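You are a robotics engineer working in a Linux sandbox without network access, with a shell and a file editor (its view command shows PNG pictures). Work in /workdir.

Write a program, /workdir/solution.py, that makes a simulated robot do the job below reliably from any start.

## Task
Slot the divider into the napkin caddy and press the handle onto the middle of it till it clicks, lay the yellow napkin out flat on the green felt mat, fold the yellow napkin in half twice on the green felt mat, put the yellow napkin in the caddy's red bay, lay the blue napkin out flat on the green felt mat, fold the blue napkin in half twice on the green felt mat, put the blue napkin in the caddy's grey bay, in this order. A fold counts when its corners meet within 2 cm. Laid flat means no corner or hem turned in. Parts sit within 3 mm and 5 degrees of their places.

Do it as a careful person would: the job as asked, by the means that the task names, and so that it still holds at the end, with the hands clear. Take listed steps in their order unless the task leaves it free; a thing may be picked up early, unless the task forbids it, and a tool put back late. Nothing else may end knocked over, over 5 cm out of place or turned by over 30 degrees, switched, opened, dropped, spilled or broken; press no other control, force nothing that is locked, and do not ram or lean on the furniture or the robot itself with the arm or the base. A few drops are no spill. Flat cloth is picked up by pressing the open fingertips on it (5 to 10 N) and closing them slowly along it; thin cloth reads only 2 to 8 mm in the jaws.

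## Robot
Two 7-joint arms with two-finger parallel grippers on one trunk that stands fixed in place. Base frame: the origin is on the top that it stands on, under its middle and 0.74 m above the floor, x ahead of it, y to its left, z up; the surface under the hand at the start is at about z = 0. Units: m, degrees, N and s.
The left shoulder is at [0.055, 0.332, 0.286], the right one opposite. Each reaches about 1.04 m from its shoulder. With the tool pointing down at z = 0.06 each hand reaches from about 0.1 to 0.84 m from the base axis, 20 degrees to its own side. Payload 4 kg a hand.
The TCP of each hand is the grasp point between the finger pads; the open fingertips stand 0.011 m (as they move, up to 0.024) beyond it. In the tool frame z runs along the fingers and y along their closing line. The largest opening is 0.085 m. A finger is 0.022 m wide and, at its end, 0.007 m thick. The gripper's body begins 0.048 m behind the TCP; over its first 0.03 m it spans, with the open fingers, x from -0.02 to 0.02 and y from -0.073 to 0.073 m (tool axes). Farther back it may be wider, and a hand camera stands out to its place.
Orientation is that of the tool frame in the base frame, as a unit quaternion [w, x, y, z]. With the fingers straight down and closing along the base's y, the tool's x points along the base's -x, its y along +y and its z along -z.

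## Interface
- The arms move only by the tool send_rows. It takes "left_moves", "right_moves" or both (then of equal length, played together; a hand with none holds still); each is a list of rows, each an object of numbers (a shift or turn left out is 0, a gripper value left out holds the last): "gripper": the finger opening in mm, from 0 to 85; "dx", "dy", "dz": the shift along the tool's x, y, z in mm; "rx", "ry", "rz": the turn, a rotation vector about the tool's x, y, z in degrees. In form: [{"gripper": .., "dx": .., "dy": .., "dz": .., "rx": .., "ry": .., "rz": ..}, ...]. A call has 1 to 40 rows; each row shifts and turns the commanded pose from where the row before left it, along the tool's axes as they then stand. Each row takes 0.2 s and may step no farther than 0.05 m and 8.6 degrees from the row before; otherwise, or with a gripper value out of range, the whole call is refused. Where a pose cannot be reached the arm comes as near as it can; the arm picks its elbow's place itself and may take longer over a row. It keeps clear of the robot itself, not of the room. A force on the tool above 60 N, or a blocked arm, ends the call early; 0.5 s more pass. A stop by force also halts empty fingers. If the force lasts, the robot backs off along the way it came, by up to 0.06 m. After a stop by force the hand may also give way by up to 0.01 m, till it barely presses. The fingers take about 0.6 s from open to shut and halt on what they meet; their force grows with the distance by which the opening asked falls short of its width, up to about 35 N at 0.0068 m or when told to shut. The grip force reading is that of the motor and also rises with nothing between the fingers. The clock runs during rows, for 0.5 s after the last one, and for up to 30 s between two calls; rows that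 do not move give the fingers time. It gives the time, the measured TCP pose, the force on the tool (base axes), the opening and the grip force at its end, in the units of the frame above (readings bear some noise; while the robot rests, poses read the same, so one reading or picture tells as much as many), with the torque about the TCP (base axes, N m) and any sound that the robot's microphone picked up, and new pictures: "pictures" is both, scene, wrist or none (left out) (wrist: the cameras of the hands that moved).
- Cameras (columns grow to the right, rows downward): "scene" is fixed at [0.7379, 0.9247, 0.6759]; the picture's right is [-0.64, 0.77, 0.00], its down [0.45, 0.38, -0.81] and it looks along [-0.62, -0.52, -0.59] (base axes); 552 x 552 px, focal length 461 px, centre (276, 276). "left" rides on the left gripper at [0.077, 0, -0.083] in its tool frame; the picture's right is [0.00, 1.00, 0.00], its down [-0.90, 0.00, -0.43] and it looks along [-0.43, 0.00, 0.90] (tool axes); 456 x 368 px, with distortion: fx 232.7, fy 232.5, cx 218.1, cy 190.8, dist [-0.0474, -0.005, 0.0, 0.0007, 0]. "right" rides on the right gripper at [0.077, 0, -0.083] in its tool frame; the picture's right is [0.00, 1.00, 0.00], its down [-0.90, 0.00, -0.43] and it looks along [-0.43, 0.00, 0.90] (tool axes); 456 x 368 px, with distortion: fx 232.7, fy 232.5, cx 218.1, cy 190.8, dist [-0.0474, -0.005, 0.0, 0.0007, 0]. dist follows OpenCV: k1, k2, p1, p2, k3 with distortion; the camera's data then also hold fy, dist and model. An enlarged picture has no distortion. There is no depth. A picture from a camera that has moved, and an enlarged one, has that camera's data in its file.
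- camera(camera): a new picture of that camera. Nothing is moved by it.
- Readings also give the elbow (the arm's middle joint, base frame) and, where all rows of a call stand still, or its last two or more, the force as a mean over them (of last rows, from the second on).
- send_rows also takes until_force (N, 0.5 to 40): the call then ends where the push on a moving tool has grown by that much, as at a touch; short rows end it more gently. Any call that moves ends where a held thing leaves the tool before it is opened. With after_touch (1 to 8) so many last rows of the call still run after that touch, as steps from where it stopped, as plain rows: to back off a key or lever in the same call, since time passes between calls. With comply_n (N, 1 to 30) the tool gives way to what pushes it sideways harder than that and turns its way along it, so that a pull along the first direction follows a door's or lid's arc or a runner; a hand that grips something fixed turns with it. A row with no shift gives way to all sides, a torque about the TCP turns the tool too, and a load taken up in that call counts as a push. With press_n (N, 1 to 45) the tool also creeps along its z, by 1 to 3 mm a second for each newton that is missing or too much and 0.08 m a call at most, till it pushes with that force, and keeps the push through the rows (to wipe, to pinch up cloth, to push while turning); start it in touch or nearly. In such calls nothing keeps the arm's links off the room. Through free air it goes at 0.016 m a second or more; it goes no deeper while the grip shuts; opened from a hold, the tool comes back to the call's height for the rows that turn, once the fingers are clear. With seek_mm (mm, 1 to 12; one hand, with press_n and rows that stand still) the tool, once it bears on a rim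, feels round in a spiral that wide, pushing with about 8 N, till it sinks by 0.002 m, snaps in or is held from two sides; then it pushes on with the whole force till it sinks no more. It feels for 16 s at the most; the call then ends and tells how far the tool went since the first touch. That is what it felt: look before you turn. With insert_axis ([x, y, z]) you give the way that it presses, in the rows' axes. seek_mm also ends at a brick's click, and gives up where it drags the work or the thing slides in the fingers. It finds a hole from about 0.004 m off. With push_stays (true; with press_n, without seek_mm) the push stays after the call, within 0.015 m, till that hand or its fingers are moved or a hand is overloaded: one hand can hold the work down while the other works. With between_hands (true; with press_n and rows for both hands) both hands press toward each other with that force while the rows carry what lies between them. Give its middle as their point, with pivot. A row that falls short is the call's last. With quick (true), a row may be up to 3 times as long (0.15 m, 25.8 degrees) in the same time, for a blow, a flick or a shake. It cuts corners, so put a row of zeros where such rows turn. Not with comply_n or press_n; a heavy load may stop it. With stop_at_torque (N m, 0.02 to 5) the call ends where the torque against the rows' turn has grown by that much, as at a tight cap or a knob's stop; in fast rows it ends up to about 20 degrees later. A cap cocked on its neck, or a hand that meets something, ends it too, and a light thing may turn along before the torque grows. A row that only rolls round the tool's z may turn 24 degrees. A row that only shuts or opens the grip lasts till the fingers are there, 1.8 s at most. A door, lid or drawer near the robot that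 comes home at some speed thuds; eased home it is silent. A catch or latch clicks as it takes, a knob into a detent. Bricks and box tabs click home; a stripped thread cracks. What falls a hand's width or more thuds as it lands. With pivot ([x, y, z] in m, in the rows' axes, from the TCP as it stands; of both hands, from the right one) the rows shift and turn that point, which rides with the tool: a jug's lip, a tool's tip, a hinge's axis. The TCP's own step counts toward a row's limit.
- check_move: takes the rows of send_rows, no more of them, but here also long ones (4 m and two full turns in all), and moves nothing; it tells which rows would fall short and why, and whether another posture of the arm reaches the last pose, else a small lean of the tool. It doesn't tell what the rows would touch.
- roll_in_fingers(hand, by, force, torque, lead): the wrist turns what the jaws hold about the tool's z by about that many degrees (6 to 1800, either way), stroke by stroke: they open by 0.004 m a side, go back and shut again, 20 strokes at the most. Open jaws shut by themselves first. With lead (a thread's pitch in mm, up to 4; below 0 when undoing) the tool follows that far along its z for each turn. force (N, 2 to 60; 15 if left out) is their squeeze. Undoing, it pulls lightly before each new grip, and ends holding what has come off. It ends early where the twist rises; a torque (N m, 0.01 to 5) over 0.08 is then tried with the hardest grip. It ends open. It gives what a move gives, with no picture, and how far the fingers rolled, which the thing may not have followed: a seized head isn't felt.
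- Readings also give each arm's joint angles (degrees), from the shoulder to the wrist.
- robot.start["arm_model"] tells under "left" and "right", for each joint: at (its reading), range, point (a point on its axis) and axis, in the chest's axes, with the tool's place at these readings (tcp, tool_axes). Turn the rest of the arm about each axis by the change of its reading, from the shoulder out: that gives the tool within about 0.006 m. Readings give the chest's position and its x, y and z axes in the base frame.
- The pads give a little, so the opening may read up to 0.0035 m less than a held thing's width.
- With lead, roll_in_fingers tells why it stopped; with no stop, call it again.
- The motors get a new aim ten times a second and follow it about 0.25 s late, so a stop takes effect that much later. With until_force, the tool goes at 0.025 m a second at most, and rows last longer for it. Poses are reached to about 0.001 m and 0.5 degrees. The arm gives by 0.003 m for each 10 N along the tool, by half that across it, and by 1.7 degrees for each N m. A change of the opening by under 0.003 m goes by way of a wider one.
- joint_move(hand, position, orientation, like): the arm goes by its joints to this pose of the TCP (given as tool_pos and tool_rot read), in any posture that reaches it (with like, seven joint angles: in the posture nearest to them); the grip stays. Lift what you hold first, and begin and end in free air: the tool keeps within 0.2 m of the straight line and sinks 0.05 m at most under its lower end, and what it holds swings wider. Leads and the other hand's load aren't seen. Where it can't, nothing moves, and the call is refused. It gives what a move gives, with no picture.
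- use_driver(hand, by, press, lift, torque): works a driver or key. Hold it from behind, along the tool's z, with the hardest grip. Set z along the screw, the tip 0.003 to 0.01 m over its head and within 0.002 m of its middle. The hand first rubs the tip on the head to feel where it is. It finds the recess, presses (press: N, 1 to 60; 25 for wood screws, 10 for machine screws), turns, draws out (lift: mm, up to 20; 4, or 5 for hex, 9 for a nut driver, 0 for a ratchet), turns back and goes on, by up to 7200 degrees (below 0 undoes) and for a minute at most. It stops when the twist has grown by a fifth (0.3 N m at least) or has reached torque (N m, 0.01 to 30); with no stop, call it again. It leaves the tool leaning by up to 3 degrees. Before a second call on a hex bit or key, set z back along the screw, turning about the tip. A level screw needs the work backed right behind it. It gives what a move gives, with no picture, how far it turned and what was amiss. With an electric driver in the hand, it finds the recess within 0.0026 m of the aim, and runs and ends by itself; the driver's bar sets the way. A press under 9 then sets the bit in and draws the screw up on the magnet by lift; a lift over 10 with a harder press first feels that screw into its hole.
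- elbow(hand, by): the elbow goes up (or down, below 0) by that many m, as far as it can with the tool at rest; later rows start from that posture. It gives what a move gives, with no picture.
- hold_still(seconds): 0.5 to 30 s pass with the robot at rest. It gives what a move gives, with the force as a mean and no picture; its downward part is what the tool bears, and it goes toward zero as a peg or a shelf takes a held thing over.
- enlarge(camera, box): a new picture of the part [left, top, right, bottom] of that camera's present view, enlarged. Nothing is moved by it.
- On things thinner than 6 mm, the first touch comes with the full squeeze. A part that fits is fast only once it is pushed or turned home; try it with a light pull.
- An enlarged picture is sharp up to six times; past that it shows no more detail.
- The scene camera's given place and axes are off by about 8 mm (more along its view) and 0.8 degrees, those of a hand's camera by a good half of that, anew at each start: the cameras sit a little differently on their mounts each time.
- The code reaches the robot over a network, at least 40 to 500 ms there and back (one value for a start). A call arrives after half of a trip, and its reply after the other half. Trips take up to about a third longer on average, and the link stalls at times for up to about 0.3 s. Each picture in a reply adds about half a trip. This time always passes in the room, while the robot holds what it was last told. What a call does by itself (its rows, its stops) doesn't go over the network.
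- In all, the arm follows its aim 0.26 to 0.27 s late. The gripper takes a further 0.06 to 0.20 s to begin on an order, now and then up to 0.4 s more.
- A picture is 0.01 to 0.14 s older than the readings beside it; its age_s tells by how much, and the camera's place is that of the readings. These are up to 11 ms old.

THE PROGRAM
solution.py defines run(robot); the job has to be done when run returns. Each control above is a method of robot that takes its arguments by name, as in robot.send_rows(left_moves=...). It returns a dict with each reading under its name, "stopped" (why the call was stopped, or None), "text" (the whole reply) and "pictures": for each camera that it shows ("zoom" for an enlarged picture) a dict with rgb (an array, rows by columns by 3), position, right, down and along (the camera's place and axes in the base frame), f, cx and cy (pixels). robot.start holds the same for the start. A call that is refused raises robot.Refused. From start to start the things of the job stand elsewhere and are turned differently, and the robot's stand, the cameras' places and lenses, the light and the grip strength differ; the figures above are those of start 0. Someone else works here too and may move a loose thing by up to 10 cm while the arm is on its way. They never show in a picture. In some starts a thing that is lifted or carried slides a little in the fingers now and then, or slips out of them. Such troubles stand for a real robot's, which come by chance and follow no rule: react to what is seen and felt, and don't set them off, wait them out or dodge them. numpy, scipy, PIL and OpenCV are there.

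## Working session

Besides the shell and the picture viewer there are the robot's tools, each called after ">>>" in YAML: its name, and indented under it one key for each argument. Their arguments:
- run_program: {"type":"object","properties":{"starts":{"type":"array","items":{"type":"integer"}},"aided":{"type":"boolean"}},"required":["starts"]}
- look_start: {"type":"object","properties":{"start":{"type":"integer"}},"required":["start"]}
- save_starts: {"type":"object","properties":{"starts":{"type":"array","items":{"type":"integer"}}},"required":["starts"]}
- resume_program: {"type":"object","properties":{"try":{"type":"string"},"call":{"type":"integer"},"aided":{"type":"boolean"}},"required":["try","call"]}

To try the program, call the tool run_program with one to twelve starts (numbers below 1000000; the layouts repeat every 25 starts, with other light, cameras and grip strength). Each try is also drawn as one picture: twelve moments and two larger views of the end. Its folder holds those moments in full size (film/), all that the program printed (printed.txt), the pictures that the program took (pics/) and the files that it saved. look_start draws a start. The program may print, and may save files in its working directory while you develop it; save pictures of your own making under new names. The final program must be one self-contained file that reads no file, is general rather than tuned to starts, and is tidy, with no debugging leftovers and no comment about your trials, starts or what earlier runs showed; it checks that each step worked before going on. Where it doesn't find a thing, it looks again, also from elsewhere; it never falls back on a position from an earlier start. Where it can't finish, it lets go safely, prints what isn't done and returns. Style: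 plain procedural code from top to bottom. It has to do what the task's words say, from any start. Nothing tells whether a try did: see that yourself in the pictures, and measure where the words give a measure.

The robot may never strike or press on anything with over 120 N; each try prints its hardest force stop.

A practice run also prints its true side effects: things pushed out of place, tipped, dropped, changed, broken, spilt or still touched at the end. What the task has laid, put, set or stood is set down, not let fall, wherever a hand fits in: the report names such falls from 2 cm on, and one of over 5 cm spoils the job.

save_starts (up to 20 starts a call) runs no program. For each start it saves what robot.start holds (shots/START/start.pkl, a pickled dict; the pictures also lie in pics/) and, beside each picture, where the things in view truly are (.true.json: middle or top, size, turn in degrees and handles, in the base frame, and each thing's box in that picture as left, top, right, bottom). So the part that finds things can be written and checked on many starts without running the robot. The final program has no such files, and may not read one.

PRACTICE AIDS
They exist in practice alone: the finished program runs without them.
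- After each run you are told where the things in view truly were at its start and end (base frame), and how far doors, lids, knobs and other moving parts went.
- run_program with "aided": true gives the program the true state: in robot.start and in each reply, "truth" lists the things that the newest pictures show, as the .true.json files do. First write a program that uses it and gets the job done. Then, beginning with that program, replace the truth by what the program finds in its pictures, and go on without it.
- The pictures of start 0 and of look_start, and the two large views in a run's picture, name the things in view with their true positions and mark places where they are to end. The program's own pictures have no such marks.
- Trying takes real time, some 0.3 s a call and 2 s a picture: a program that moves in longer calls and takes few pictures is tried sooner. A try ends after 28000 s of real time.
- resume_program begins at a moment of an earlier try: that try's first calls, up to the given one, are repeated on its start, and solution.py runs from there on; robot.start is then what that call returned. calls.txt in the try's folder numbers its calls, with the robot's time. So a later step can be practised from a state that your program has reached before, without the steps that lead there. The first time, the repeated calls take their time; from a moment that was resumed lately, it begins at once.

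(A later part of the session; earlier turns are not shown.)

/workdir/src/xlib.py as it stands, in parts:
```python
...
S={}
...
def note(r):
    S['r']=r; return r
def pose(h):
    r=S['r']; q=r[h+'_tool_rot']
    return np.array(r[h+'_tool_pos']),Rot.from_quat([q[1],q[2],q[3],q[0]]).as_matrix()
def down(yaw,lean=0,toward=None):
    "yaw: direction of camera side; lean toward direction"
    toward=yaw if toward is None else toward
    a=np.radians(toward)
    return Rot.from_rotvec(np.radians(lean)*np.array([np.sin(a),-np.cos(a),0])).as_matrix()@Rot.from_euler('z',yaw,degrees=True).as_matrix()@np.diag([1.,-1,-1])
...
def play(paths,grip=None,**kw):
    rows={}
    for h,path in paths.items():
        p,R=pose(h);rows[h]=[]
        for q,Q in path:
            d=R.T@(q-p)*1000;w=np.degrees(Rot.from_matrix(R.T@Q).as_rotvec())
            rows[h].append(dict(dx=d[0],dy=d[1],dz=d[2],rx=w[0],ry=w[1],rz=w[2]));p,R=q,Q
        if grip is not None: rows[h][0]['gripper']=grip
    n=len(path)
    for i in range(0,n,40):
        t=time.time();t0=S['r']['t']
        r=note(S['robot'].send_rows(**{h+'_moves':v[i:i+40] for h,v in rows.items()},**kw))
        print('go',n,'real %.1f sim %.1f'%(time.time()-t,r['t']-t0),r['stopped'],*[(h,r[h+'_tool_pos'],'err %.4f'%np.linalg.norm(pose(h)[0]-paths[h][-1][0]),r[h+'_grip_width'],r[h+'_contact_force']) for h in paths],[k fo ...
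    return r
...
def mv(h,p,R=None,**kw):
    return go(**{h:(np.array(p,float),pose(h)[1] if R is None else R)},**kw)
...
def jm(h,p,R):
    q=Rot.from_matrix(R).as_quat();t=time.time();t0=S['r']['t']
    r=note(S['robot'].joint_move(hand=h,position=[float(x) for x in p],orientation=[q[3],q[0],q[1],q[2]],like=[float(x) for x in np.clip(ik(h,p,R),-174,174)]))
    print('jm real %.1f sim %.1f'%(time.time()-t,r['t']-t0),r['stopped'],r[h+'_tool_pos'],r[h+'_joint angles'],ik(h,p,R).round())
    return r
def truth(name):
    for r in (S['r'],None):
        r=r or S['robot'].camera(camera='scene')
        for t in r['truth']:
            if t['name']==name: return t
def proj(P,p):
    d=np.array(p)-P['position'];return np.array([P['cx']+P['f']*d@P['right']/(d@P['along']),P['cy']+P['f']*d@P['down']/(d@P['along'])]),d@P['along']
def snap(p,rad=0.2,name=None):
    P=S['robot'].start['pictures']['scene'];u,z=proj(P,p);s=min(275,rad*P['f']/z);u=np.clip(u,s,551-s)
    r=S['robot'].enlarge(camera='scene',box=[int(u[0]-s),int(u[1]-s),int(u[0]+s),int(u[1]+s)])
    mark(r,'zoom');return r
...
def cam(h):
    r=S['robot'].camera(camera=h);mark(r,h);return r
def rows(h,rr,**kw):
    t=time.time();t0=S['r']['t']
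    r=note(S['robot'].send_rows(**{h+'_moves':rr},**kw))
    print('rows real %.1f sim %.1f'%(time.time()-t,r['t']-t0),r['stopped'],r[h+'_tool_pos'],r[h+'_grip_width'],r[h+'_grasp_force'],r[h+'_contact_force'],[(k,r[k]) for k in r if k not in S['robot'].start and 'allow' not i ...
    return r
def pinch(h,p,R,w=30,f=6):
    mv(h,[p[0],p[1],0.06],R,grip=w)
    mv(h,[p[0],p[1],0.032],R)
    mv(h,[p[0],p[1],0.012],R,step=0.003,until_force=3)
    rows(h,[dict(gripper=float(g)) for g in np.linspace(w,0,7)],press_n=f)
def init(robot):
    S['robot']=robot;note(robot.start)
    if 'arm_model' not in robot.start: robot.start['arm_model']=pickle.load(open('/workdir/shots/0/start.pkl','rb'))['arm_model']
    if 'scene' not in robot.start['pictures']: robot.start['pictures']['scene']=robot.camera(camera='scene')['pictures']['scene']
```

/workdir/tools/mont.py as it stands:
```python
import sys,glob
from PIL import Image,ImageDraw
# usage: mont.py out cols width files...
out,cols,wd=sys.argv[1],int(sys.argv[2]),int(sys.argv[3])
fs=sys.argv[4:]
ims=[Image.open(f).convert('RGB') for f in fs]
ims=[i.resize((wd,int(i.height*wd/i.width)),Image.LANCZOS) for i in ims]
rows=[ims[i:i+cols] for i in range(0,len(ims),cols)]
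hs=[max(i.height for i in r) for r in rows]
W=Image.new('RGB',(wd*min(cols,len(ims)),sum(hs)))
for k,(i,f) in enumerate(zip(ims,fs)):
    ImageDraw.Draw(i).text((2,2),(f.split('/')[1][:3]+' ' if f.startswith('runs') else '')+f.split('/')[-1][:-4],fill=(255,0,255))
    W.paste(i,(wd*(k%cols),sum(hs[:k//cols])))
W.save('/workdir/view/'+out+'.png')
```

View /workdir/view/a.png

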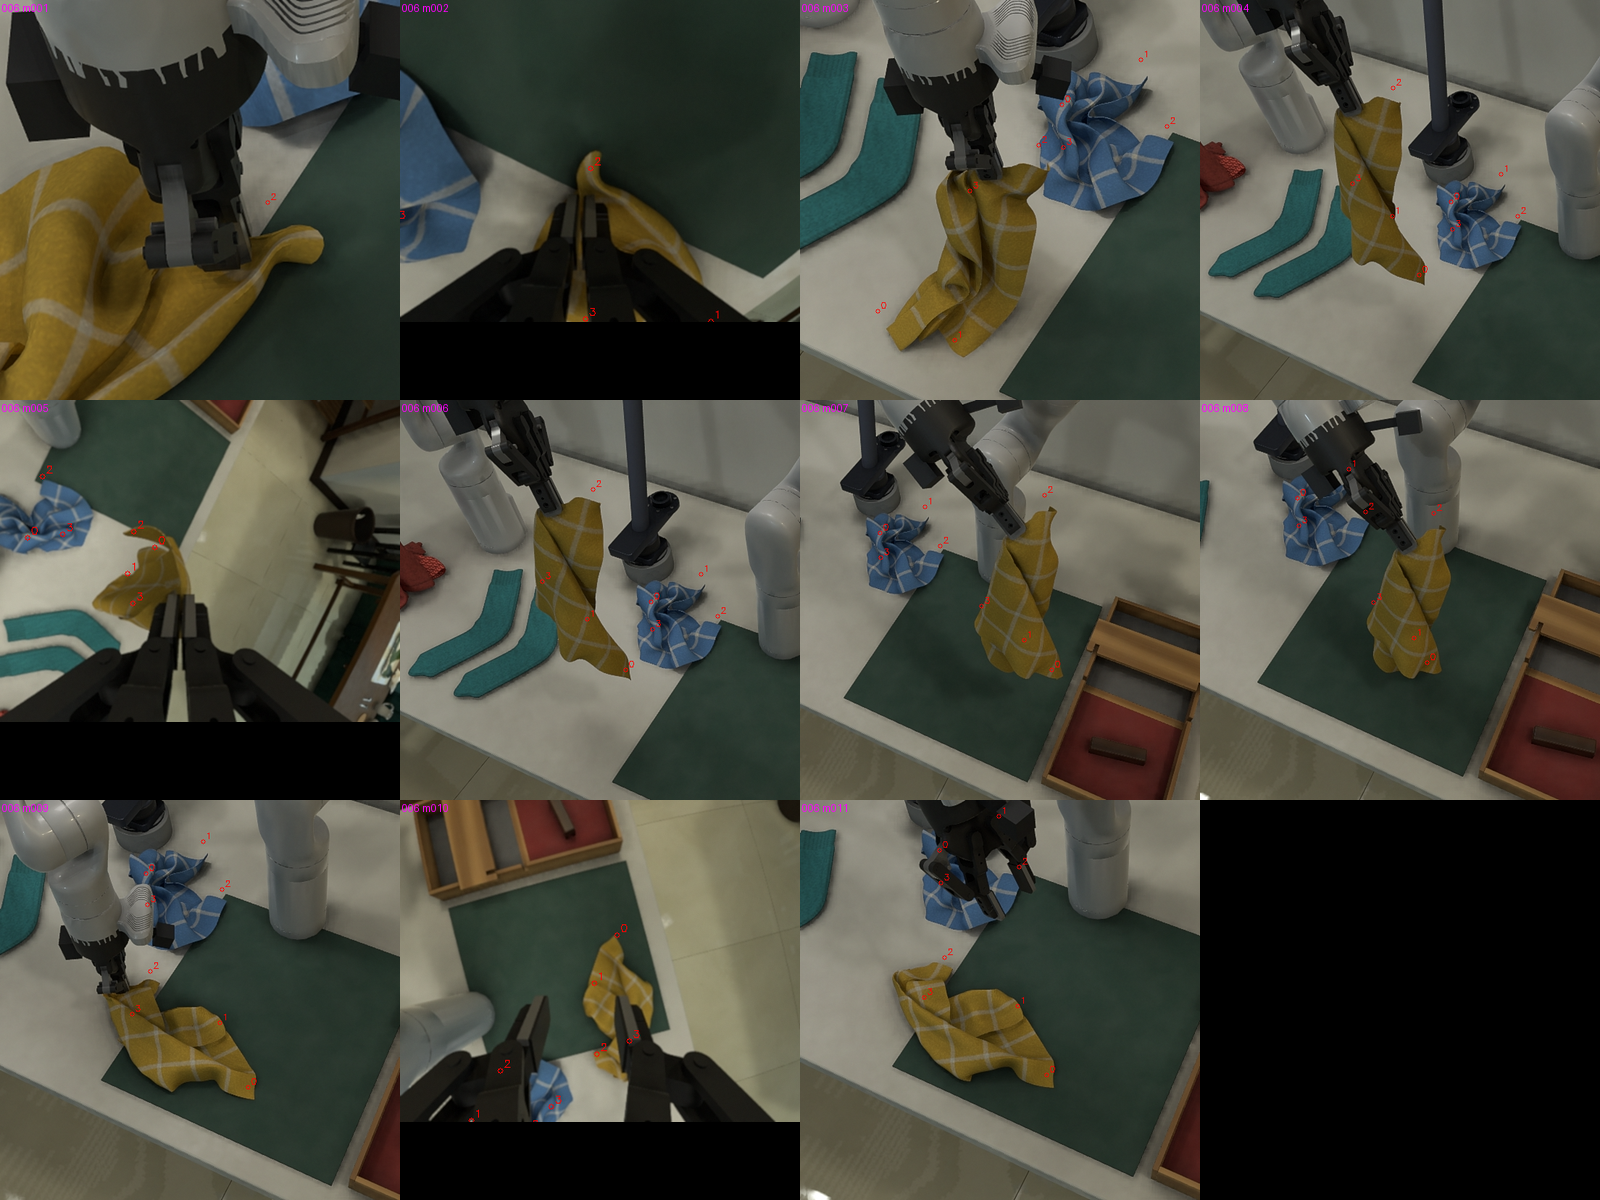

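```bash
cd /workdir; python3 - <<'E'
s=open('src/xlib.py').read()
s=s.replace('''def pose(h):
    r=S['r']; q''','''def pose(h):
    return S.get(h) or meas(h)
def meas(h):
    r=S['r']; q''')
s=s.replace('''    return r
def go(''','''    for h in paths:
        S[h]=paths[h][-1] if not r['stopped'] and np.linalg.norm(meas(h)[0]-paths[h][-1][0])<0.012 else None
    return r
def go(''').replace("np.linalg.norm(pose(h)[0]-paths","np.linalg.norm(meas(h)[0]-paths")
s=s.replace("    print('jm real","    S[h]=None\n    print('jm real").replace("    print('rows real","    S[h]=None\n    print('rows real")
s=s.replace("r['stopped'],*[","(r['stopped'] or '')[:150],*[")
s=s.replace("[dict(gripper=float(g)) for g in np.linspace(w,0,7)]","[dict(gripper=float(g)) for g in (w/2,0)]")
s+='''
def tr(name):
    t=truth(name);print('TRUTH',t['own_corners'],t['lies_open']);return np.array(t['own_corners']),np.array(t['centre'])
'''
open('src/xlib.py','w').write(s)
E
cat src/xlib.py - > solution.py <<'E'
def run(robot):
    init(robot);print(time.time())
    N='yellow napkin'
    C,m=tr(N);c=C[2]
    d=m-c;d[2]=0;d/=np.linalg.norm(d)
    p=c+0.01*d
    jm('right',[p[0],p[1],0.15],down(120))
    pinch('right',p,down(120))
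    go(right=[(np.array([0.3,0.2,0.4]),down(120,25,63)),(np.array([0.3,0.40,0.36]),down(120,50,70))])
    mv('right',[0.3,0.1,0.04],down(120,0,70))
    rows('right',[dict(gripper=40)]);mv('right',[0.3,0.1,0.12])
    C,m=tr(N);c=C[0]
    d=m-c;d[2]=0;d/=np.linalg.norm(d);p=c+0.018*d;yaw=np.degrees(np.arctan2(-d[1],-d[0]))
    R=down(yaw,20,70)
    mv('right',[p[0],p[1],0.12],R);cam('right')
    pinch('right',p,R);snap(p,0.08);cam('right')
    mv('right',[0.3,0.1,0.45],down(yaw));note(robot.hold_still(seconds=1))
    for y in (90,30,-30,-90):
        mv('right',[0.3,0.1,0.45],down(y));snap([0.3,0.1,0.27],0.2);cam('right');tr(N)
    print(time.time())
E
```

```text
(no output)
```

>>> run_program:
  starts: [8,9,21]
  aided: true

```text
start 8: the program ran to its end; ended at 52 s after 31 calls; force stops 0; side effects: yellow napkin is still touched; picture: runs/007_start8/film.png
truly, at the start (base frame, m): napkin caddy middle [0.253, 0.674, 0.02], turned 91.0 degrees; caddy divider middle [0.168, 0.672, 0.044], turned 91.0 degrees; caddy handle middle [0.343, 0.676, 0.017], turned 101.0 degrees; yellow napkin middle [0.348, 0.108, 0.014], its own corners [[0.34, 0.005, 0.001], [0.413, 0.085, 0.001], [0.273, 0.205, 0.011], [0.293, 0.067, 0.001]], 35% lying open; green felt mat top [0.25, 0.375, 0.003], turned 90.0 degrees; caddy's red bay top [0.344, 0.676, 0.006], turned 91.0 degrees; blue napkin middle [0.126, 0.089, 0.016], its own corners [[0.138, 0.056, 0.001], [0.039, 0.107, 0.007], [0.041, 0.185, 0.016], [0.238, 0.124, 0.001]], 38% lying open; caddy's grey bay top [0.162, 0.672, 0.006], turned 91.0 degrees; teal sock middle [0.27, -0.11, 0.004], its own corners (two of the hem, then the upper outer ends) [[0.413, -0.142, 0.005], [0.276, -0.044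, 0.005], [0.119, -0.122, 0.006], [0.147, -0.172, 0.007]], the middle of its top edge [0.299, -0.114, 0.001], 100% lying open; teal sock middle [0.27, -0.215, 0.004], its own corners (two of the hem, then the upper outer ends) [[0.413, -0.247, 0.005], [0.276, -0.149, 0.005], [0.119, -0.227, 0.006], [0.147, -0.277, 0.007]], the middle of its top edge [0.299, -0.219, 0.001], 100% lying open
truly, at the end (base frame, m): napkin caddy middle [0.253, 0.674, 0.02], turned 91.0 degrees; caddy divider middle [0.168, 0.672, 0.044], turned 91.0 degrees; caddy handle middle [0.343, 0.676, 0.017], turned 101.0 degrees; yellow napkin middle [0.302, 0.129, 0.26], its own corners [[0.299, 0.095, 0.424], [0.251, 0.068, 0.217], [0.339, 0.153, 0.087], [0.307, 0.109, 0.193]], 15% lying open; green felt mat top [0.25, 0.375, 0.003], turned 90.0 degrees; caddy's red bay top [0.344, 0.676, 0.006], turned 91.0 degrees; blue napkin middle [0.126, 0.089, 0.016], its own corners [[0.138, 0.056, 0.001], [0.039, 0.107, 0.007], [0.041, 0.185, 0.017], [0.239, 0.126, 0.001]], 38% lying open; caddy's grey bay top [0.162, 0.672, 0.006], turned 91.0 degrees
04, [0.1, -1.1, 1.2]) ['stopped in row 4 (right hand)']
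rows real 15.2 sim 6.5 None [0.2791, 0.196, 0.029] 0.0014 28.5 [-0.4, -0.4, 5.5] [('left_mean force', [-0.25, -0.11, -0.23]), ('right_mean force', [-0.16, -0.32, 5.99])]
go 16 real 14.9 sim 3.9  ('right', [0.2974, 0.3995, 0.3587], 'err 0.0029', 0.0014, [0.3, -0.2, 0.0]) []
go 11 real 9.4 sim 2.8  ('right', [0.3008, 0.0987, 0.0359], 'err 0.0044', 0.0014, [-0.4, -0.9, 0.0]) []
rows real 5.4 sim 1.3 None [0.3007, 0.0987, 0.0356] 0.0397 0.0 [0.0, 0.7, 0.1] [('left_mean force', [-0.11, -0.14, 0.04]), ('right_mean force', [-0.15, -0.09, 0.41])]
go 3 real 2.8 sim 1.3  ('right', [0.3011, 0.0996, 0.1216], 'err 0.0020', 0.0397, [0.6, 0.0, -0.4]) []
TRUTH [[0.416, 0.363, 0.004], [0.295, 0.307, 0.004], [0.32, 0.179, 0.022], [0.282, 0.167, 0.001]] 0.37
go 8 real 1.8 sim 2.4  ('right', [0.4091, 0.3472, 0.12], 'err 0.0016', 0.0397, [0.0, 0.1, 0.3]) []
go 2 real 1.2 sim 1.3  ('right', [0.409, 0.3486, 0.0616], 'err 0.0026', 0.0295, [-0.3, 0.6, 0.1]) []
go 1 real 1.6 sim 1.1  ('right', [0.4088, 0.3479, 0.0345], 'err 0.0029', 0.0295, [0.0, 0.0, -0.3]) []
go 7 real 3.1 sim 1.3 stopped in row 3 (right hand): the force on the tool changed by as much as was asked; the commanded pose now lies on the row's line, as far along as t ('right', [0.4086, 0.3483, 0.0299], 'err 0.0180', 0.0295, [0.2, -0.2, 0.8]) ['stopped in row 3 (right hand)']
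rows real 16.8 sim 6.4 None [0.4082, 0.3518, 0.03] 0.0016 28.8 [-1.8, 0.3, 5.6] [('left_mean force', [-0.18, 0.09, -0.09]), ('right_mean force', [-1.53, -0.23, 5.39])]
go 13 real 11.2 sim 3.9  ('right', [0.301, 0.1, 0.4479], 'err 0.0023', 0.0016, [-0.1, -0.2, 0.6]) []
go 4 real 4.6 sim 1.5  ('right', [0.3009, 0.1011, 0.447], 'err 0.0033', 0.0016, [-0.2, -0.7, 0.0]) []
TRUTH [[0.301, 0.109, 0.425], [0.337, 0.145, 0.215], [0.272, 0.039, 0.087], [0.295, 0.095, 0.2]] 0.15
go 8 real 5.9 sim 2.7  ('right', [0.3008, 0.1009, 0.4465], 'err 0.0037', 0.0016, [-0.1, -0.2, 0.5]) []
TRUTH [[0.307, 0.104, 0.425], [0.345, 0.069, 0.214], [0.231, 0.116, 0.088], [0.289, 0.105, 0.199]] 0.15
go 8 real 6.0 sim 2.8  ('right', [0.3006, 0.1003, 0.4462], 'err 0.0039', 0.0016, [0.1, 0.3, -0.5]) []
TRUTH [[0.306, 0.097, 0.425], [0.311, 0.047, 0.217], [0.278, 0.171, 0.089], [0.302, 0.115, 0.196]] 0.16
go 8 real 6.8 sim 2.8  ('right', [0.2992, 0.1006, 0.4466], 'err 0.0035', 0.0016, [0.3, -0.1, 0.5]) []
TRUTH [[0.299, 0.095, 0.425], [0.26, 0.066, 0.215], [0.355, 0.149, 0.089], [0.318, 0.107, 0.194]] 0.16
1797947031.800804

start 9: the program ran to its end; ended at 48 s after 31 calls; force stops 0; side effects: yellow napkin is still touched; picture: runs/007_start9/film.png
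truly, at the start (base frame, m): napkin caddy middle [0.144, 0.731, 0.02], turned 91.0 degrees; caddy divider middle [0.059, 0.729, 0.044], turned 91.0 degrees; caddy handle middle [0.234, 0.733, 0.017], turned 101.0 degrees; yellow napkin middle [0.332, 0.2, 0.017], its own corners [[0.347, 0.098, 0.001], [0.402, 0.176, 0.001], [0.246, 0.298, 0.006], [0.27, 0.15, 0.001]], 28% lying open; green felt mat top [0.2, 0.425, 0.003], turned 90.0 degrees; caddy's red bay top [0.235, 0.733, 0.006], turned 91.0 degrees; blue napkin middle [0.082, 0.12, 0.016], its own corners [[0.096, 0.099, 0.004], [-0.004, 0.131, 0.008], [0.003, 0.216, 0.001], [0.193, 0.161, 0.001]], 37% lying open; caddy's grey bay top [0.054, 0.729, 0.006], turned 91.0 degrees; teal sock middle [0.22, -0.06, 0.004], its own corners (two of the hem, then the upper outer ends) [[0.363, -0.092, 0.005], [0.226, 0.006, 0.005], [0.069, -0.072, 0.006], [0.097, -0.122, 0.007]], the middle of its top edge [0.249, -0.064, 0.001], 100% lying open; teal sock middle [0.22, -0.165, 0.004], its own corners (two of the hem, then the upper outer ends) [[0.363, -0.197, 0.005], [0.226, -0.099, 0.005], [0.069, -0.177, 0.006], [0.097, -0.227, 0.007]], the middle of its top edge [0.249, -0.169, 0.001], 100% lying open
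truly, at the end (base frame, m): napkin caddy middle [0.144, 0.731, 0.02], turned 91.0 degrees; caddy divider middle [0.059, 0.729, 0.044], turned 91.0 degrees; caddy handle middle [0.234, 0.733, 0.017], turned 101.0 degrees; yellow napkin middle [0.301, 0.127, 0.267], its own corners [[0.307, 0.059, 0.38], [0.298, 0.069, 0.253], [0.277, 0.144, 0.105], [0.263, 0.162, 0.162]], 12% lying open; green felt mat top [0.2, 0.425, 0.003], turned 90.0 degrees; caddy's red bay top [0.235, 0.733, 0.006], turned 91.0 degrees; blue napkin middle [0.082, 0.12, 0.016], its own corners [[0.096, 0.099, 0.004], [-0.004, 0.131, 0.008], [0.003, 0.216, 0.001], [0.193, 0.161, 0.001]], 37% lying open; caddy's grey bay top [0.054, 0.729, 0.006], turned 91.0 degrees
[0.8, -0.9, 1.2]) ['stopped in row 3 (right hand)']
rows real 6.9 sim 2.3 None [0.2546, 0.2917, 0.0286] 0.0022 25.6 [0.9, -1.3, 5.8] [('left_mean force', [-0.06, -0.06, -0.04]), ('right_mean force', [1.65, -0.16, 6.43])]
go 16 real 17.1 sim 4.5  ('right', [0.3022, 0.3984, 0.3556], 'err 0.0052', 0.0022, [-0.1, 0.2, -0.5]) []
go 11 real 11.5 sim 2.9  ('right', [0.2995, 0.0983, 0.0341], 'err 0.0062', 0.0022, [0.6, -0.5, 0.8]) []
rows real 6.9 sim 2.0 None [0.2994, 0.0979, 0.0344] 0.0401 0.1 [0.2, -0.5, 0.3] [('left_mean force', [-0.06, 0.18, -0.03]), ('right_mean force', [-0.17, -0.04, 0.16])]
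go 3 real 2.5 sim 1.2  ('right', [0.2987, 0.1013, 0.1218], 'err 0.0026', 0.0401, [0.1, -0.2, -0.3]) []
TRUTH [[0.37, 0.348, 0.004], [0.306, 0.298, 0.04], [0.305, 0.162, 0.02], [0.307, 0.141, 0.001]] 0.34
go 6 real 1.5 sim 2.0  ('right', [0.3656, 0.3306, 0.1221], 'err 0.0021', 0.0401, [-0.2, -0.2, 0.1]) []
go 2 real 1.1 sim 1.3  ('right', [0.3654, 0.3309, 0.0632], 'err 0.0033', 0.03, [0.0, 0.7, 0.6]) []
go 1 real 1.5 sim 1.0  ('right', [0.3656, 0.3315, 0.0339], 'err 0.0022', 0.03, [0.4, -0.5, -1.4]) []
go 7 real 2.8 sim 1.3 stopped in row 3 (right hand): the force on the tool changed by as much as was asked; the commanded pose now lies on the row's line, as far along as t ('right', [0.3655, 0.3314, 0.0295], 'err 0.0175', 0.03, [-0.7, -0.7, 0.8]) ['stopped in row 3 (right hand)']
rows real 14.1 sim 6.6 None [0.3652, 0.3333, 0.0301] 0.0013 25.7 [-1.6, -1.1, 6.8] [('left_mean force', [0.07, -0.02, 0.07]), ('right_mean force', [-1.65, -1.31, 5.44])]
go 13 real 10.2 sim 3.6  ('right', [0.3004, 0.0969, 0.4436], 'err 0.0071', 0.0013, [0.6, 0.0, -1.4]) []
go 2 real 3.0 sim 1.0  ('right', [0.3002, 0.0986, 0.4444], 'err 0.0058', 0.0013, [0.9, -0.6, 0.2]) []
TRUTH [[0.287, 0.135, 0.378], [0.298, 0.128, 0.253], [0.336, 0.057, 0.107], [0.346, 0.036, 0.164]] 0.12
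go 8 real 5.6 sim 2.6  ('right', [0.2995, 0.099, 0.4445], 'err 0.0056', 0.0013, [-0.2, -0.5, 0.0]) []
TRUTH [[0.332, 0.124, 0.38], [0.324, 0.107, 0.253], [0.268, 0.063, 0.105], [0.256, 0.037, 0.162]] 0.12
go 8 real 5.6 sim 2.6  ('right', [0.2993, 0.0993, 0.4447], 'err 0.0054', 0.0013, [0.5, -0.3, -0.5]) []
TRUTH [[0.337, 0.086, 0.379], [0.313, 0.081, 0.252], [0.25, 0.11, 0.105], [0.224, 0.105, 0.162]] 0.13
go 8 real 6.2 sim 2.5  ('right', [0.2991, 0.099, 0.4448], 'err 0.0054', 0.0013, [0.7, -0.8, -0.8]) []
TRUTH [[0.305, 0.058, 0.38], [0.291, 0.078, 0.251], [0.28, 0.145, 0.105], [0.264, 0.168, 0.162]] 0.11
1797947019.4670022

start 21: the program ran to its end; ended at 46 s after 31 calls; force stops 0; side effects: yellow napkin is still touched; picture: runs/007_start21/film.png
truly, at the start (base frame, m): napkin caddy middle [0.238, 0.724, 0.02], turned 91.0 degrees; caddy divider middle [0.153, 0.722, 0.044], turned 91.0 degrees; caddy handle middle [0.328, 0.725, 0.017], turned 101.0 degrees; yellow napkin middle [0.391, 0.218, 0.02], its own corners [[0.366, 0.123, 0.001], [0.416, 0.196, 0.001], [0.331, 0.312, 0.006], [0.36, 0.178, 0.001]], 26% lying open; green felt mat top [0.25, 0.425, 0.003], turned 90.0 degrees; caddy's red bay top [0.328, 0.725, 0.006], turned 91.0 degrees; blue napkin middle [0.153, 0.113, 0.017], its own corners [[0.162, 0.085, 0.004], [0.069, 0.114, 0.029], [0.079, 0.203, 0.001], [0.251, 0.147, 0.001]], 33% lying open; caddy's grey bay top [0.147, 0.722, 0.006], turned 91.0 degrees; teal sock middle [0.27, -0.06, 0.004], its own corners (two of the hem, then the upper outer ends) [[0.413, -0.092, 0.005], [0.276, 0.006, 0.005], [0.119, -0.072, 0.006], [0.147, -0.122, 0.007]], the middle of its top edge [0.299, -0.064, 0.001],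 100% lying open; teal sock middle [0.27, -0.165, 0.004], its own corners (two of the hem, then the upper outer ends) [[0.413, -0.197, 0.005], [0.276, -0.099, 0.005], [0.119, -0.177, 0.006], [0.147, -0.227, 0.007]], the middle of its top edge [0.299, -0.169, 0.001], 100% lying open
truly, at the end (base frame, m): napkin caddy middle [0.238, 0.724, 0.02], turned 91.0 degrees; caddy divider middle [0.153, 0.722, 0.044], turned 91.0 degrees; caddy handle middle [0.328, 0.725, 0.017], turned 101.0 degrees; yellow napkin middle [0.3, 0.137, 0.268], its own corners [[0.295, 0.087, 0.409], [0.257, 0.13, 0.209], [0.335, 0.12, 0.094], [0.273, 0.098, 0.205]], 11% lying open; green felt mat top [0.25, 0.425, 0.003], turned 90.0 degrees; caddy's red bay top [0.328, 0.725, 0.006], turned 91.0 degrees; blue napkin middle [0.153, 0.113, 0.017], its own corners [[0.162, 0.085, 0.004], [0.069, 0.114, 0.029], [0.079, 0.203, 0.001], [0.251, 0.147, 0.001]], 33% lying open; caddy's grey bay top [0.147, 0.722, 0.006], turned 91.0 degrees
 0.0298, [-0.2, -0.8, 1.6]) ['stopped in row 4 (right hand)']
rows real 18.1 sim 6.2 None [0.3378, 0.3032, 0.0289] 0.0019 39.9 [1.1, -0.6, 6.6] [('left_mean force', [-0.06, -0.26, 0.04]), ('right_mean force', [0.77, -0.57, 5.73])]
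go 16 real 20.1 sim 3.9  ('right', [0.2997, 0.4046, 0.3548], 'err 0.0069', 0.0019, [0.0, 0.0, 0.4]) []
go 11 real 12.0 sim 3.6  ('right', [0.3041, 0.1026, 0.04], 'err 0.0049', 0.0019, [-0.1, 0.4, 0.3]) []
rows real 3.6 sim 1.2 None [0.3041, 0.1026, 0.0399] 0.0398 0.1 [0.0, 0.1, -0.1] [('left_mean force', [0.13, 0.08, -0.05]), ('right_mean force', [0.02, 0.15, -0.04])]
go 3 real 2.2 sim 1.2  ('right', [0.2968, 0.0986, 0.1192], 'err 0.0036', 0.0398, [0.6, 0.5, -0.8]) []
TRUTH [[0.303, 0.345, 0.004], [0.307, 0.26, 0.004], [0.338, 0.203, 0.015], [0.282, 0.153, 0.001]] 0.28
go 6 real 1.3 sim 1.9  ('right', [0.2982, 0.324, 0.1186], 'err 0.0076', 0.0398, [-0.2, 1.2, -0.9]) []
go 2 real 1.1 sim 1.6  ('right', [0.3007, 0.3237, 0.0584], 'err 0.0057', 0.03, [0.2, -0.6, -0.6]) []
go 1 real 1.8 sim 0.8  ('right', [0.302, 0.3233, 0.0328], 'err 0.0049', 0.03, [0.4, 1.1, 2.9]) []
go 7 real 2.2 sim 1.0 stopped in row 2 (right hand): the force on the tool changed by as much as was asked; the commanded pose now lies on the row's line, as far along as t ('right', [0.3021, 0.3231, 0.0328], 'err 0.0214', 0.03, [-0.1, 0.1, 1.8]) ['stopped in row 2 (right hand)']
rows real 5.4 sim 2.2 None [0.3023, 0.3247, 0.0306] 0.0018 39.9 [-0.7, -2.1, 6.9] [('left_mean force', [-0.05, -0.03, 0.04]), ('right_mean force', [-0.71, -1.11, 3.43])]
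go 12 real 13.2 sim 3.3  ('right', [0.3015, 0.099, 0.4484], 'err 0.0024', 0.0018, [-0.4, -1.2, -0.3]) []
go 1 real 2.0 sim 0.9  ('right', [0.3007, 0.0999, 0.4476], 'err 0.0025', 0.0018, [-0.5, 0.3, -0.4]) []
TRUTH [[0.305, 0.109, 0.407], [0.34, 0.07, 0.214], [0.266, 0.076, 0.1], [0.328, 0.096, 0.209]] 0.11
go 8 real 6.2 sim 2.5  ('right', [0.2997, 0.0992, 0.4465], 'err 0.0036', 0.0018, [0.1, -0.1, -0.3]) []
TRUTH [[0.311, 0.101, 0.408], [0.295, 0.056, 0.21], [0.255, 0.121, 0.097], [0.31, 0.083, 0.206]] 0.11
go 8 real 5.7 sim 2.4  ('right', [0.2996, 0.0992, 0.446], 'err 0.0041', 0.0018, [-0.3, -0.3, -0.1]) []
TRUTH [[0.308, 0.09, 0.409], [0.257, 0.08, 0.209], [0.297, 0.146, 0.095], [0.289, 0.079, 0.205]] 0.11
go 8 real 5.5 sim 2.4  ('right', [0.2994, 0.0997, 0.446], 'err 0.0041', 0.0018, [-0.4, 0.2, -0.3]) []
TRUTH [[0.295, 0.087, 0.41], [0.261, 0.132, 0.208], [0.34, 0.126, 0.095], [0.276, 0.101, 0.204]] 0.11
1797947026.7748618
```

```bash
cd /workdir; for D in $(ls -d runs/*/ | tail -3); do grep -E "^17|TRUTH|rows" $D/printed.txt | cut -c1-160; done; python3 tools/mont.py a 6 320 $(for D in $(ls -d runs/*/ | tail -3); do ls $D/m*.png; ls $D/m001.png; done)
```

```text
1797946897.6850219
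TRUTH [[0.366, 0.123, 0.001], [0.416, 0.196, 0.001], [0.331, 0.312, 0.006], [0.36, 0.178, 0.001]] 0.26
rows real 18.1 sim 6.2 None [0.3378, 0.3032, 0.0289] 0.0019 39.9 [1.1, -0.6, 6.6] [('left_mean force', [-0.06, -0.26, 0.04]), ('right_mean force', [0.77, -0.57,
rows real 3.6 sim 1.2 None [0.3041, 0.1026, 0.0399] 0.0398 0.1 [0.0, 0.1, -0.1] [('left_mean force', [0.13, 0.08, -0.05]), ('right_mean force', [0.02, 0.15, -0.
TRUTH [[0.303, 0.345, 0.004], [0.307, 0.26, 0.004], [0.338, 0.203, 0.015], [0.282, 0.153, 0.001]] 0.28
rows real 5.4 sim 2.2 None [0.3023, 0.3247, 0.0306] 0.0018 39.9 [-0.7, -2.1, 6.9] [('left_mean force', [-0.05, -0.03, 0.04]), ('right_mean force', [-0.71, -1.11
TRUTH [[0.305, 0.109, 0.407], [0.34, 0.07, 0.214], [0.266, 0.076, 0.1], [0.328, 0.096, 0.209]] 0.11
TRUTH [[0.311, 0.101, 0.408], [0.295, 0.056, 0.21], [0.255, 0.121, 0.097], [0.31, 0.083, 0.206]] 0.11
TRUTH [[0.308, 0.09, 0.409], [0.257, 0.08, 0.209], [0.297, 0.146, 0.095], [0.289, 0.079, 0.205]] 0.11
TRUTH [[0.295, 0.087, 0.41], [0.261, 0.132, 0.208], [0.34, 0.126, 0.095], [0.276, 0.101, 0.204]] 0.11
1797947026.7748618
1797946897.6716058
TRUTH [[0.34, 0.005, 0.001], [0.413, 0.085, 0.001], [0.273, 0.205, 0.011], [0.293, 0.067, 0.001]] 0.35
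rows real 15.2 sim 6.5 None [0.2791, 0.196, 0.029] 0.0014 28.5 [-0.4, -0.4, 5.5] [('left_mean force', [-0.25, -0.11, -0.23]), ('right_mean force', [-0.16, -0.32
rows real 5.4 sim 1.3 None [0.3007, 0.0987, 0.0356] 0.0397 0.0 [0.0, 0.7, 0.1] [('left_mean force', [-0.11, -0.14, 0.04]), ('right_mean force', [-0.15, -0.09, 0
TRUTH [[0.416, 0.363, 0.004], [0.295, 0.307, 0.004], [0.32, 0.179, 0.022], [0.282, 0.167, 0.001]] 0.37
rows real 16.8 sim 6.4 None [0.4082, 0.3518, 0.03] 0.0016 28.8 [-1.8, 0.3, 5.6] [('left_mean force', [-0.18, 0.09, -0.09]), ('right_mean force', [-1.53, -0.23, 
TRUTH [[0.301, 0.109, 0.425], [0.337, 0.145, 0.215], [0.272, 0.039, 0.087], [0.295, 0.095, 0.2]] 0.15
TRUTH [[0.307, 0.104, 0.425], [0.345, 0.069, 0.214], [0.231, 0.116, 0.088], [0.289, 0.105, 0.199]] 0.15
TRUTH [[0.306, 0.097, 0.425], [0.311, 0.047, 0.217], [0.278, 0.171, 0.089], [0.302, 0.115, 0.196]] 0.16
TRUTH [[0.299, 0.095, 0.425], [0.26, 0.066, 0.215], [0.355, 0.149, 0.089], [0.318, 0.107, 0.194]] 0.16
1797947031.800804
1797946897.6851606
TRUTH [[0.347, 0.098, 0.001], [0.402, 0.176, 0.001], [0.246, 0.298, 0.006], [0.27, 0.15, 0.001]] 0.28
rows real 6.9 sim 2.3 None [0.2546, 0.2917, 0.0286] 0.0022 25.6 [0.9, -1.3, 5.8] [('left_mean force', [-0.06, -0.06, -0.04]), ('right_mean force', [1.65, -0.16,
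rows real 6.9 sim 2.0 None [0.2994, 0.0979, 0.0344] 0.0401 0.1 [0.2, -0.5, 0.3] [('left_mean force', [-0.06, 0.18, -0.03]), ('right_mean force', [-0.17, -0.04, 
TRUTH [[0.37, 0.348, 0.004], [0.306, 0.298, 0.04], [0.305, 0.162, 0.02], [0.307, 0.141, 0.001]] 0.34
rows real 14.1 sim 6.6 None [0.3652, 0.3333, 0.0301] 0.0013 25.7 [-1.6, -1.1, 6.8] [('left_mean force', [0.07, -0.02, 0.07]), ('right_mean force', [-1.65, -1.31
TRUTH [[0.287, 0.135, 0.378], [0.298, 0.128, 0.253], [0.336, 0.057, 0.107], [0.346, 0.036, 0.164]] 0.12
TRUTH [[0.332, 0.124, 0.38], [0.324, 0.107, 0.253], [0.268, 0.063, 0.105], [0.256, 0.037, 0.162]] 0.12
TRUTH [[0.337, 0.086, 0.379], [0.313, 0.081, 0.252], [0.25, 0.11, 0.105], [0.224, 0.105, 0.162]] 0.13
TRUTH [[0.305, 0.058, 0.38], [0.291, 0.078, 0.251], [0.28, 0.145, 0.105], [0.264, 0.168, 0.162]] 0.11
1797947019.4670022
```

View /workdir/view/a.png

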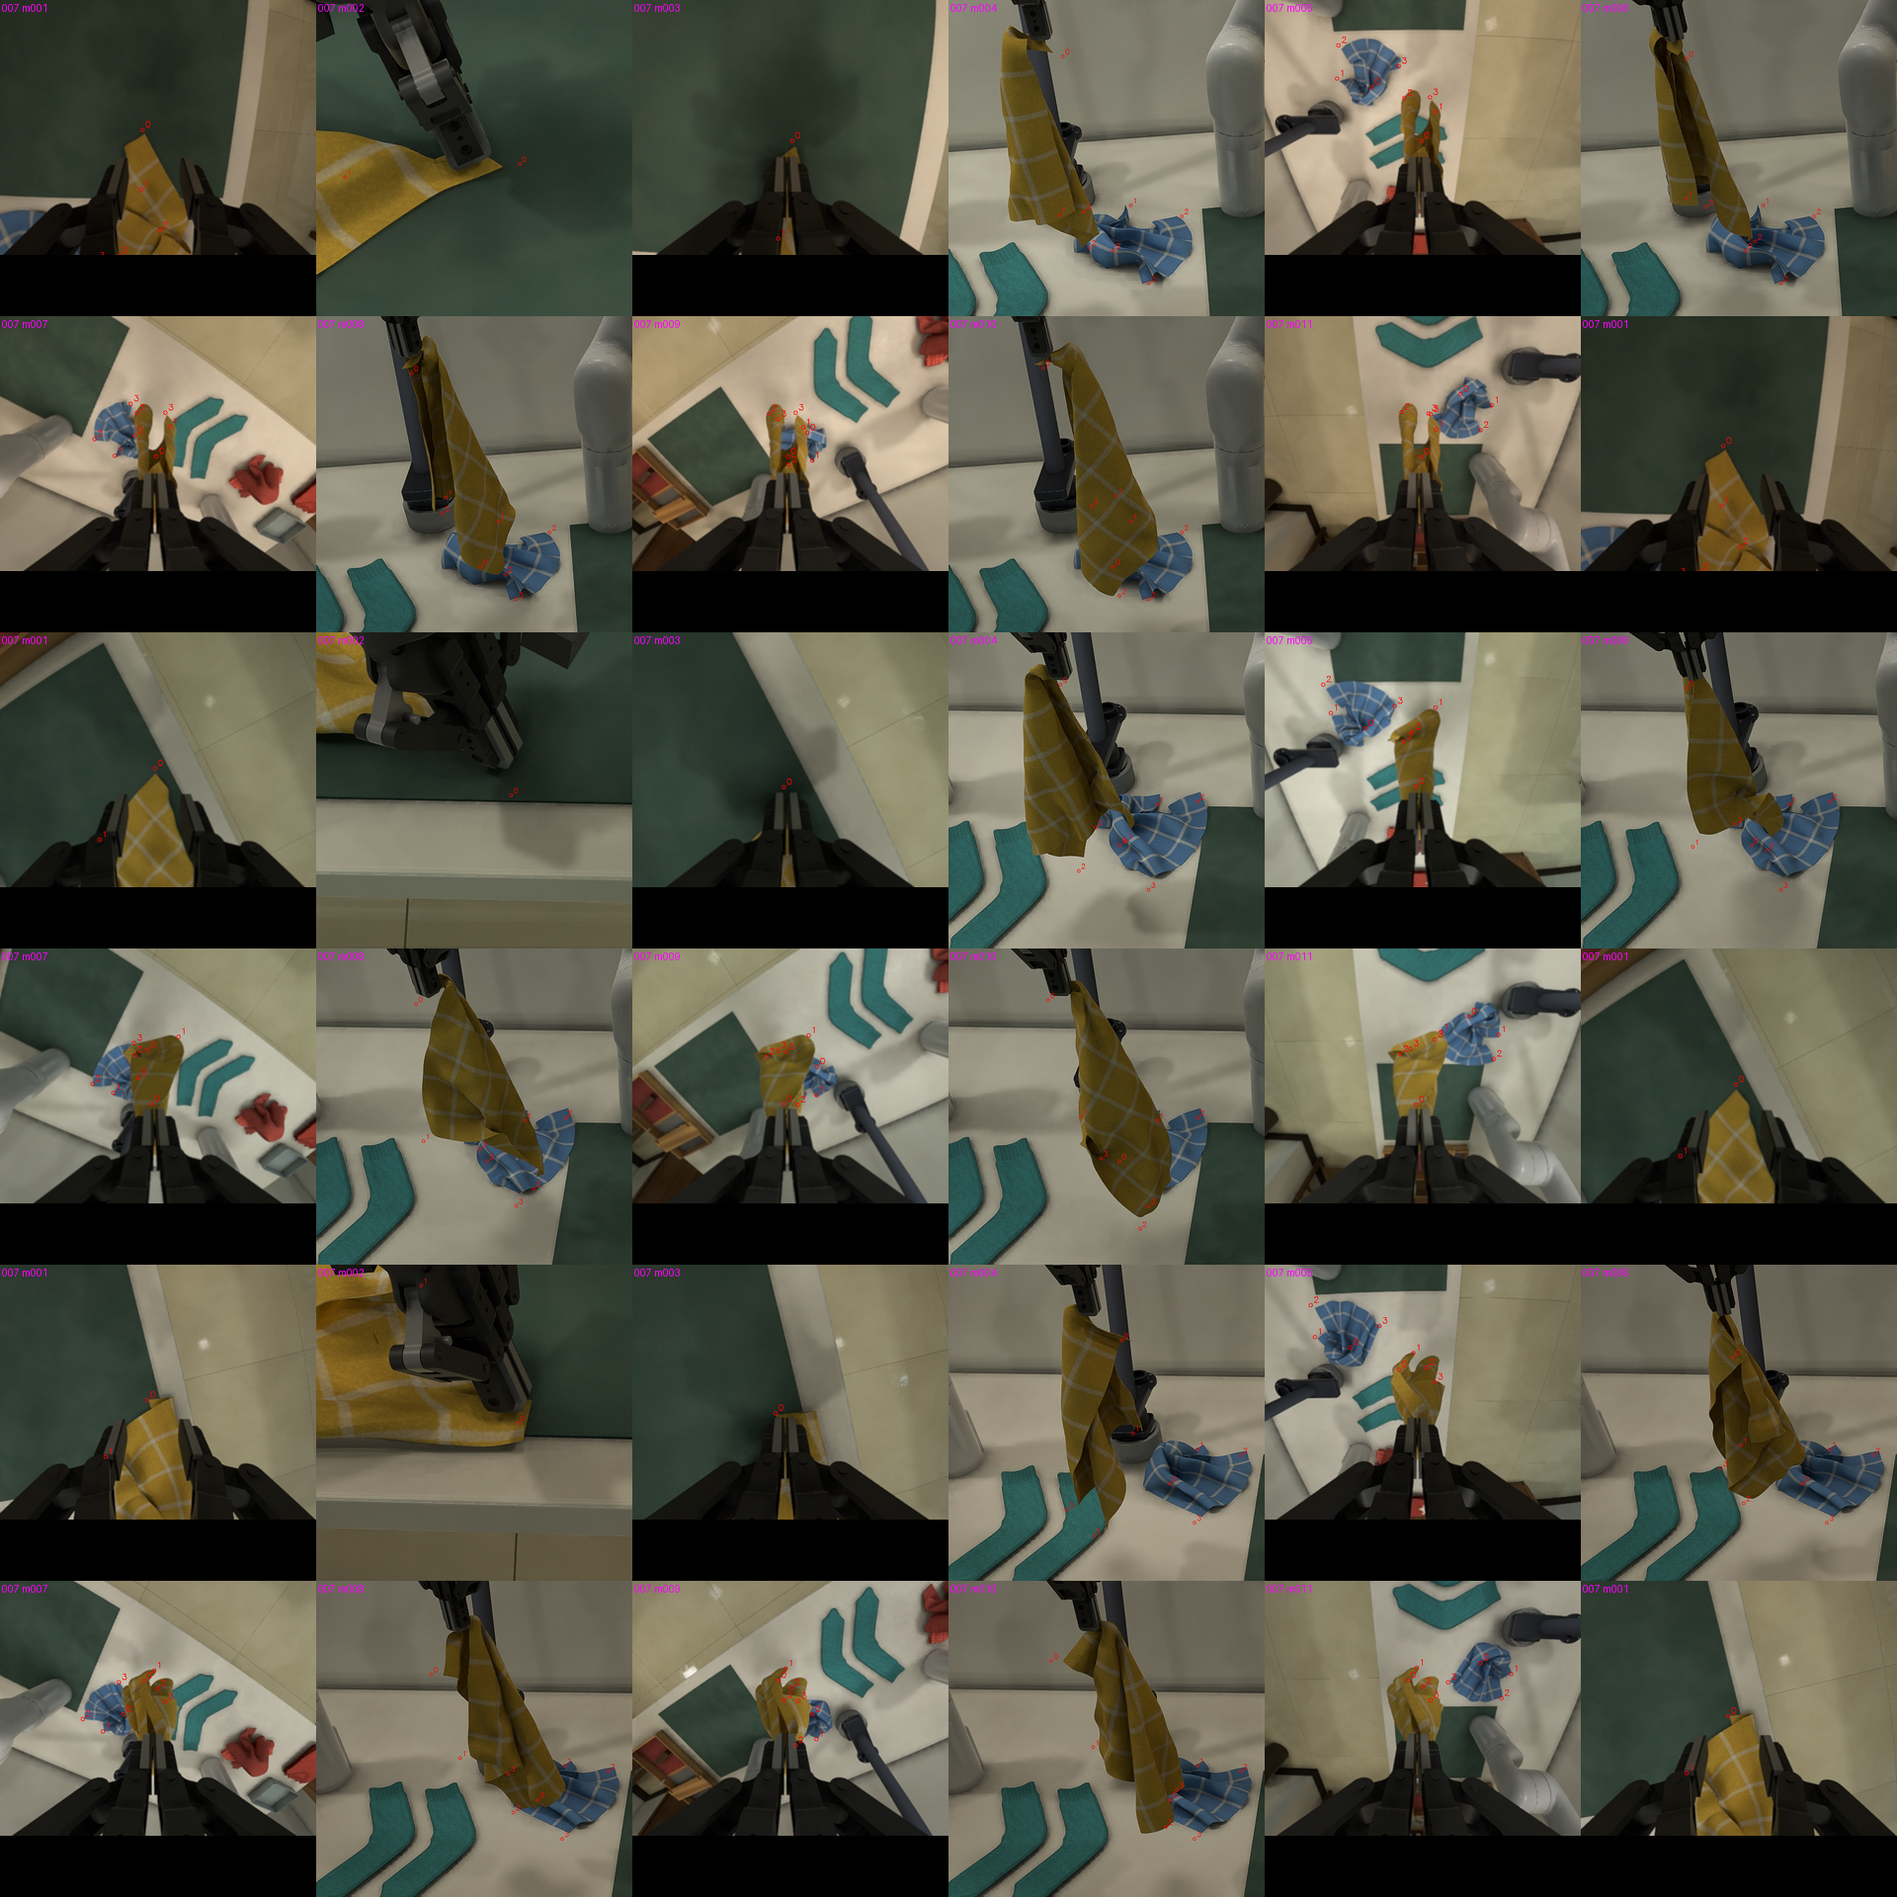

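```bash
cd /workdir; cat >> src/xlib.py <<'E'
import builtins
def print(*a):
    with open('log.txt','a') as f: builtins.print(*a,file=f)
def chk(**W):
    rows={}
    for h,path in W.items():
        p,R=pose(h);rows[h+'_moves']=[]
        for q,Q in path:
            q=np.array(q);d=R.T@(q-p)*1000;w=np.degrees(Rot.from_matrix(R.T@Q).as_rotvec())
            rows[h+'_moves'].append(dict(dx=d[0],dy=d[1],dz=d[2],rx=w[0],ry=w[1],rz=w[2]));p,R=q,Q
    return S['robot'].check_move(**rows)['text']
E
cat src/xlib.py - > solution.py <<'E'
def run(robot):
    init(robot)
    jm('left',[0.35,0.3,0.25],down(0))
    jm('right',[0.35,0.0,0.38],down(90,115.4))
    for y,g in ((0,85),(90,85),(90,30),(90,0)):
        mv('left',[0.35,0.3,0.25],down(y),grip=g);note(robot.hold_still(seconds=0.7))
        r=robot.enlarge(camera='right',box=[98,70,338,290]);P=r['pictures']['zoom'];im=cv2.resize(P['rgb'][:,:,::-1],None,fx=2,fy=2)
        p=meas('left')[0]
        for a in np.arange(-0.12,0.121,0.02):
            for b in np.arange(-0.04,0.3,0.02):
                u,_=proj(P,p+[a,0,b]);cv2.circle(im,(int(2*u[0]),int(2*u[1])),2 if abs(a)<1e-5 or abs(b)%0.1<1e-5 or abs(b)%0.1>0.0999 else 1,(0,0,255),-1)
        cv2.imwrite(f'g{y}_{g}.png',im)
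    jm('right',[0.35,0.0,0.1],down(90));rows('right',[dict(gripper=0)])
    mv('left',[0.35,0.3,0.1],down(90))
    for yl,yr,lean in ((90,90,0),(-90,90,0),(90,-90,0),(90,90,20),(-90,90,20),(-90,90,35),(0,0,0)):
        print('hands',yl,yr,lean,chk(left=[([0.35,0.3,0.1],down(0)),([0.35,0.3,0.1],down(yl,lean,-90))]+[([0.35,0.3-0.01*i,0.1],down(yl,lean,-90)) for i in range(1,16)],right=[([0.35,0,0.1],down(0)),([0.35,0.0,0.1],down(yr,lean,90))]+[([0.35,0.01*i,0.1],down(yr,lean,90)) for i in range(1,16)]))
    jm('left',[0.2,0.6,0.1],down(90))
    for y in (0.2,0.24,0.28,0.33):
      for yaw,lean in ((90,0),(90,20),(90,35),(-60,0),(-90,20)):
        print('R col',y,yaw,lean,chk(right=[([0.25,0.1,0.1],down(20)),([0.25,y,0.03],down(yaw,lean,90))]+[([0.25-0.01*i,y,0.03],down(yaw,lean,90)) for i in range(1,16)]))
    for y in (0.33,0.4,0.45,0.5):
      for yaw,lean in ((90,0),(90,15),(90,30),(-90,15),(-90,30)):
        print('L col',y,yaw,lean,chk(left=[([0.35,0.5,0.1],down(0)),([0.35,y,0.03],down(yaw,lean,-90))]+[([0.35-0.01*i,y,0.03],down(yaw,lean,-90)) for i in range(1,26)]))
E
```

```text
(no output)
```

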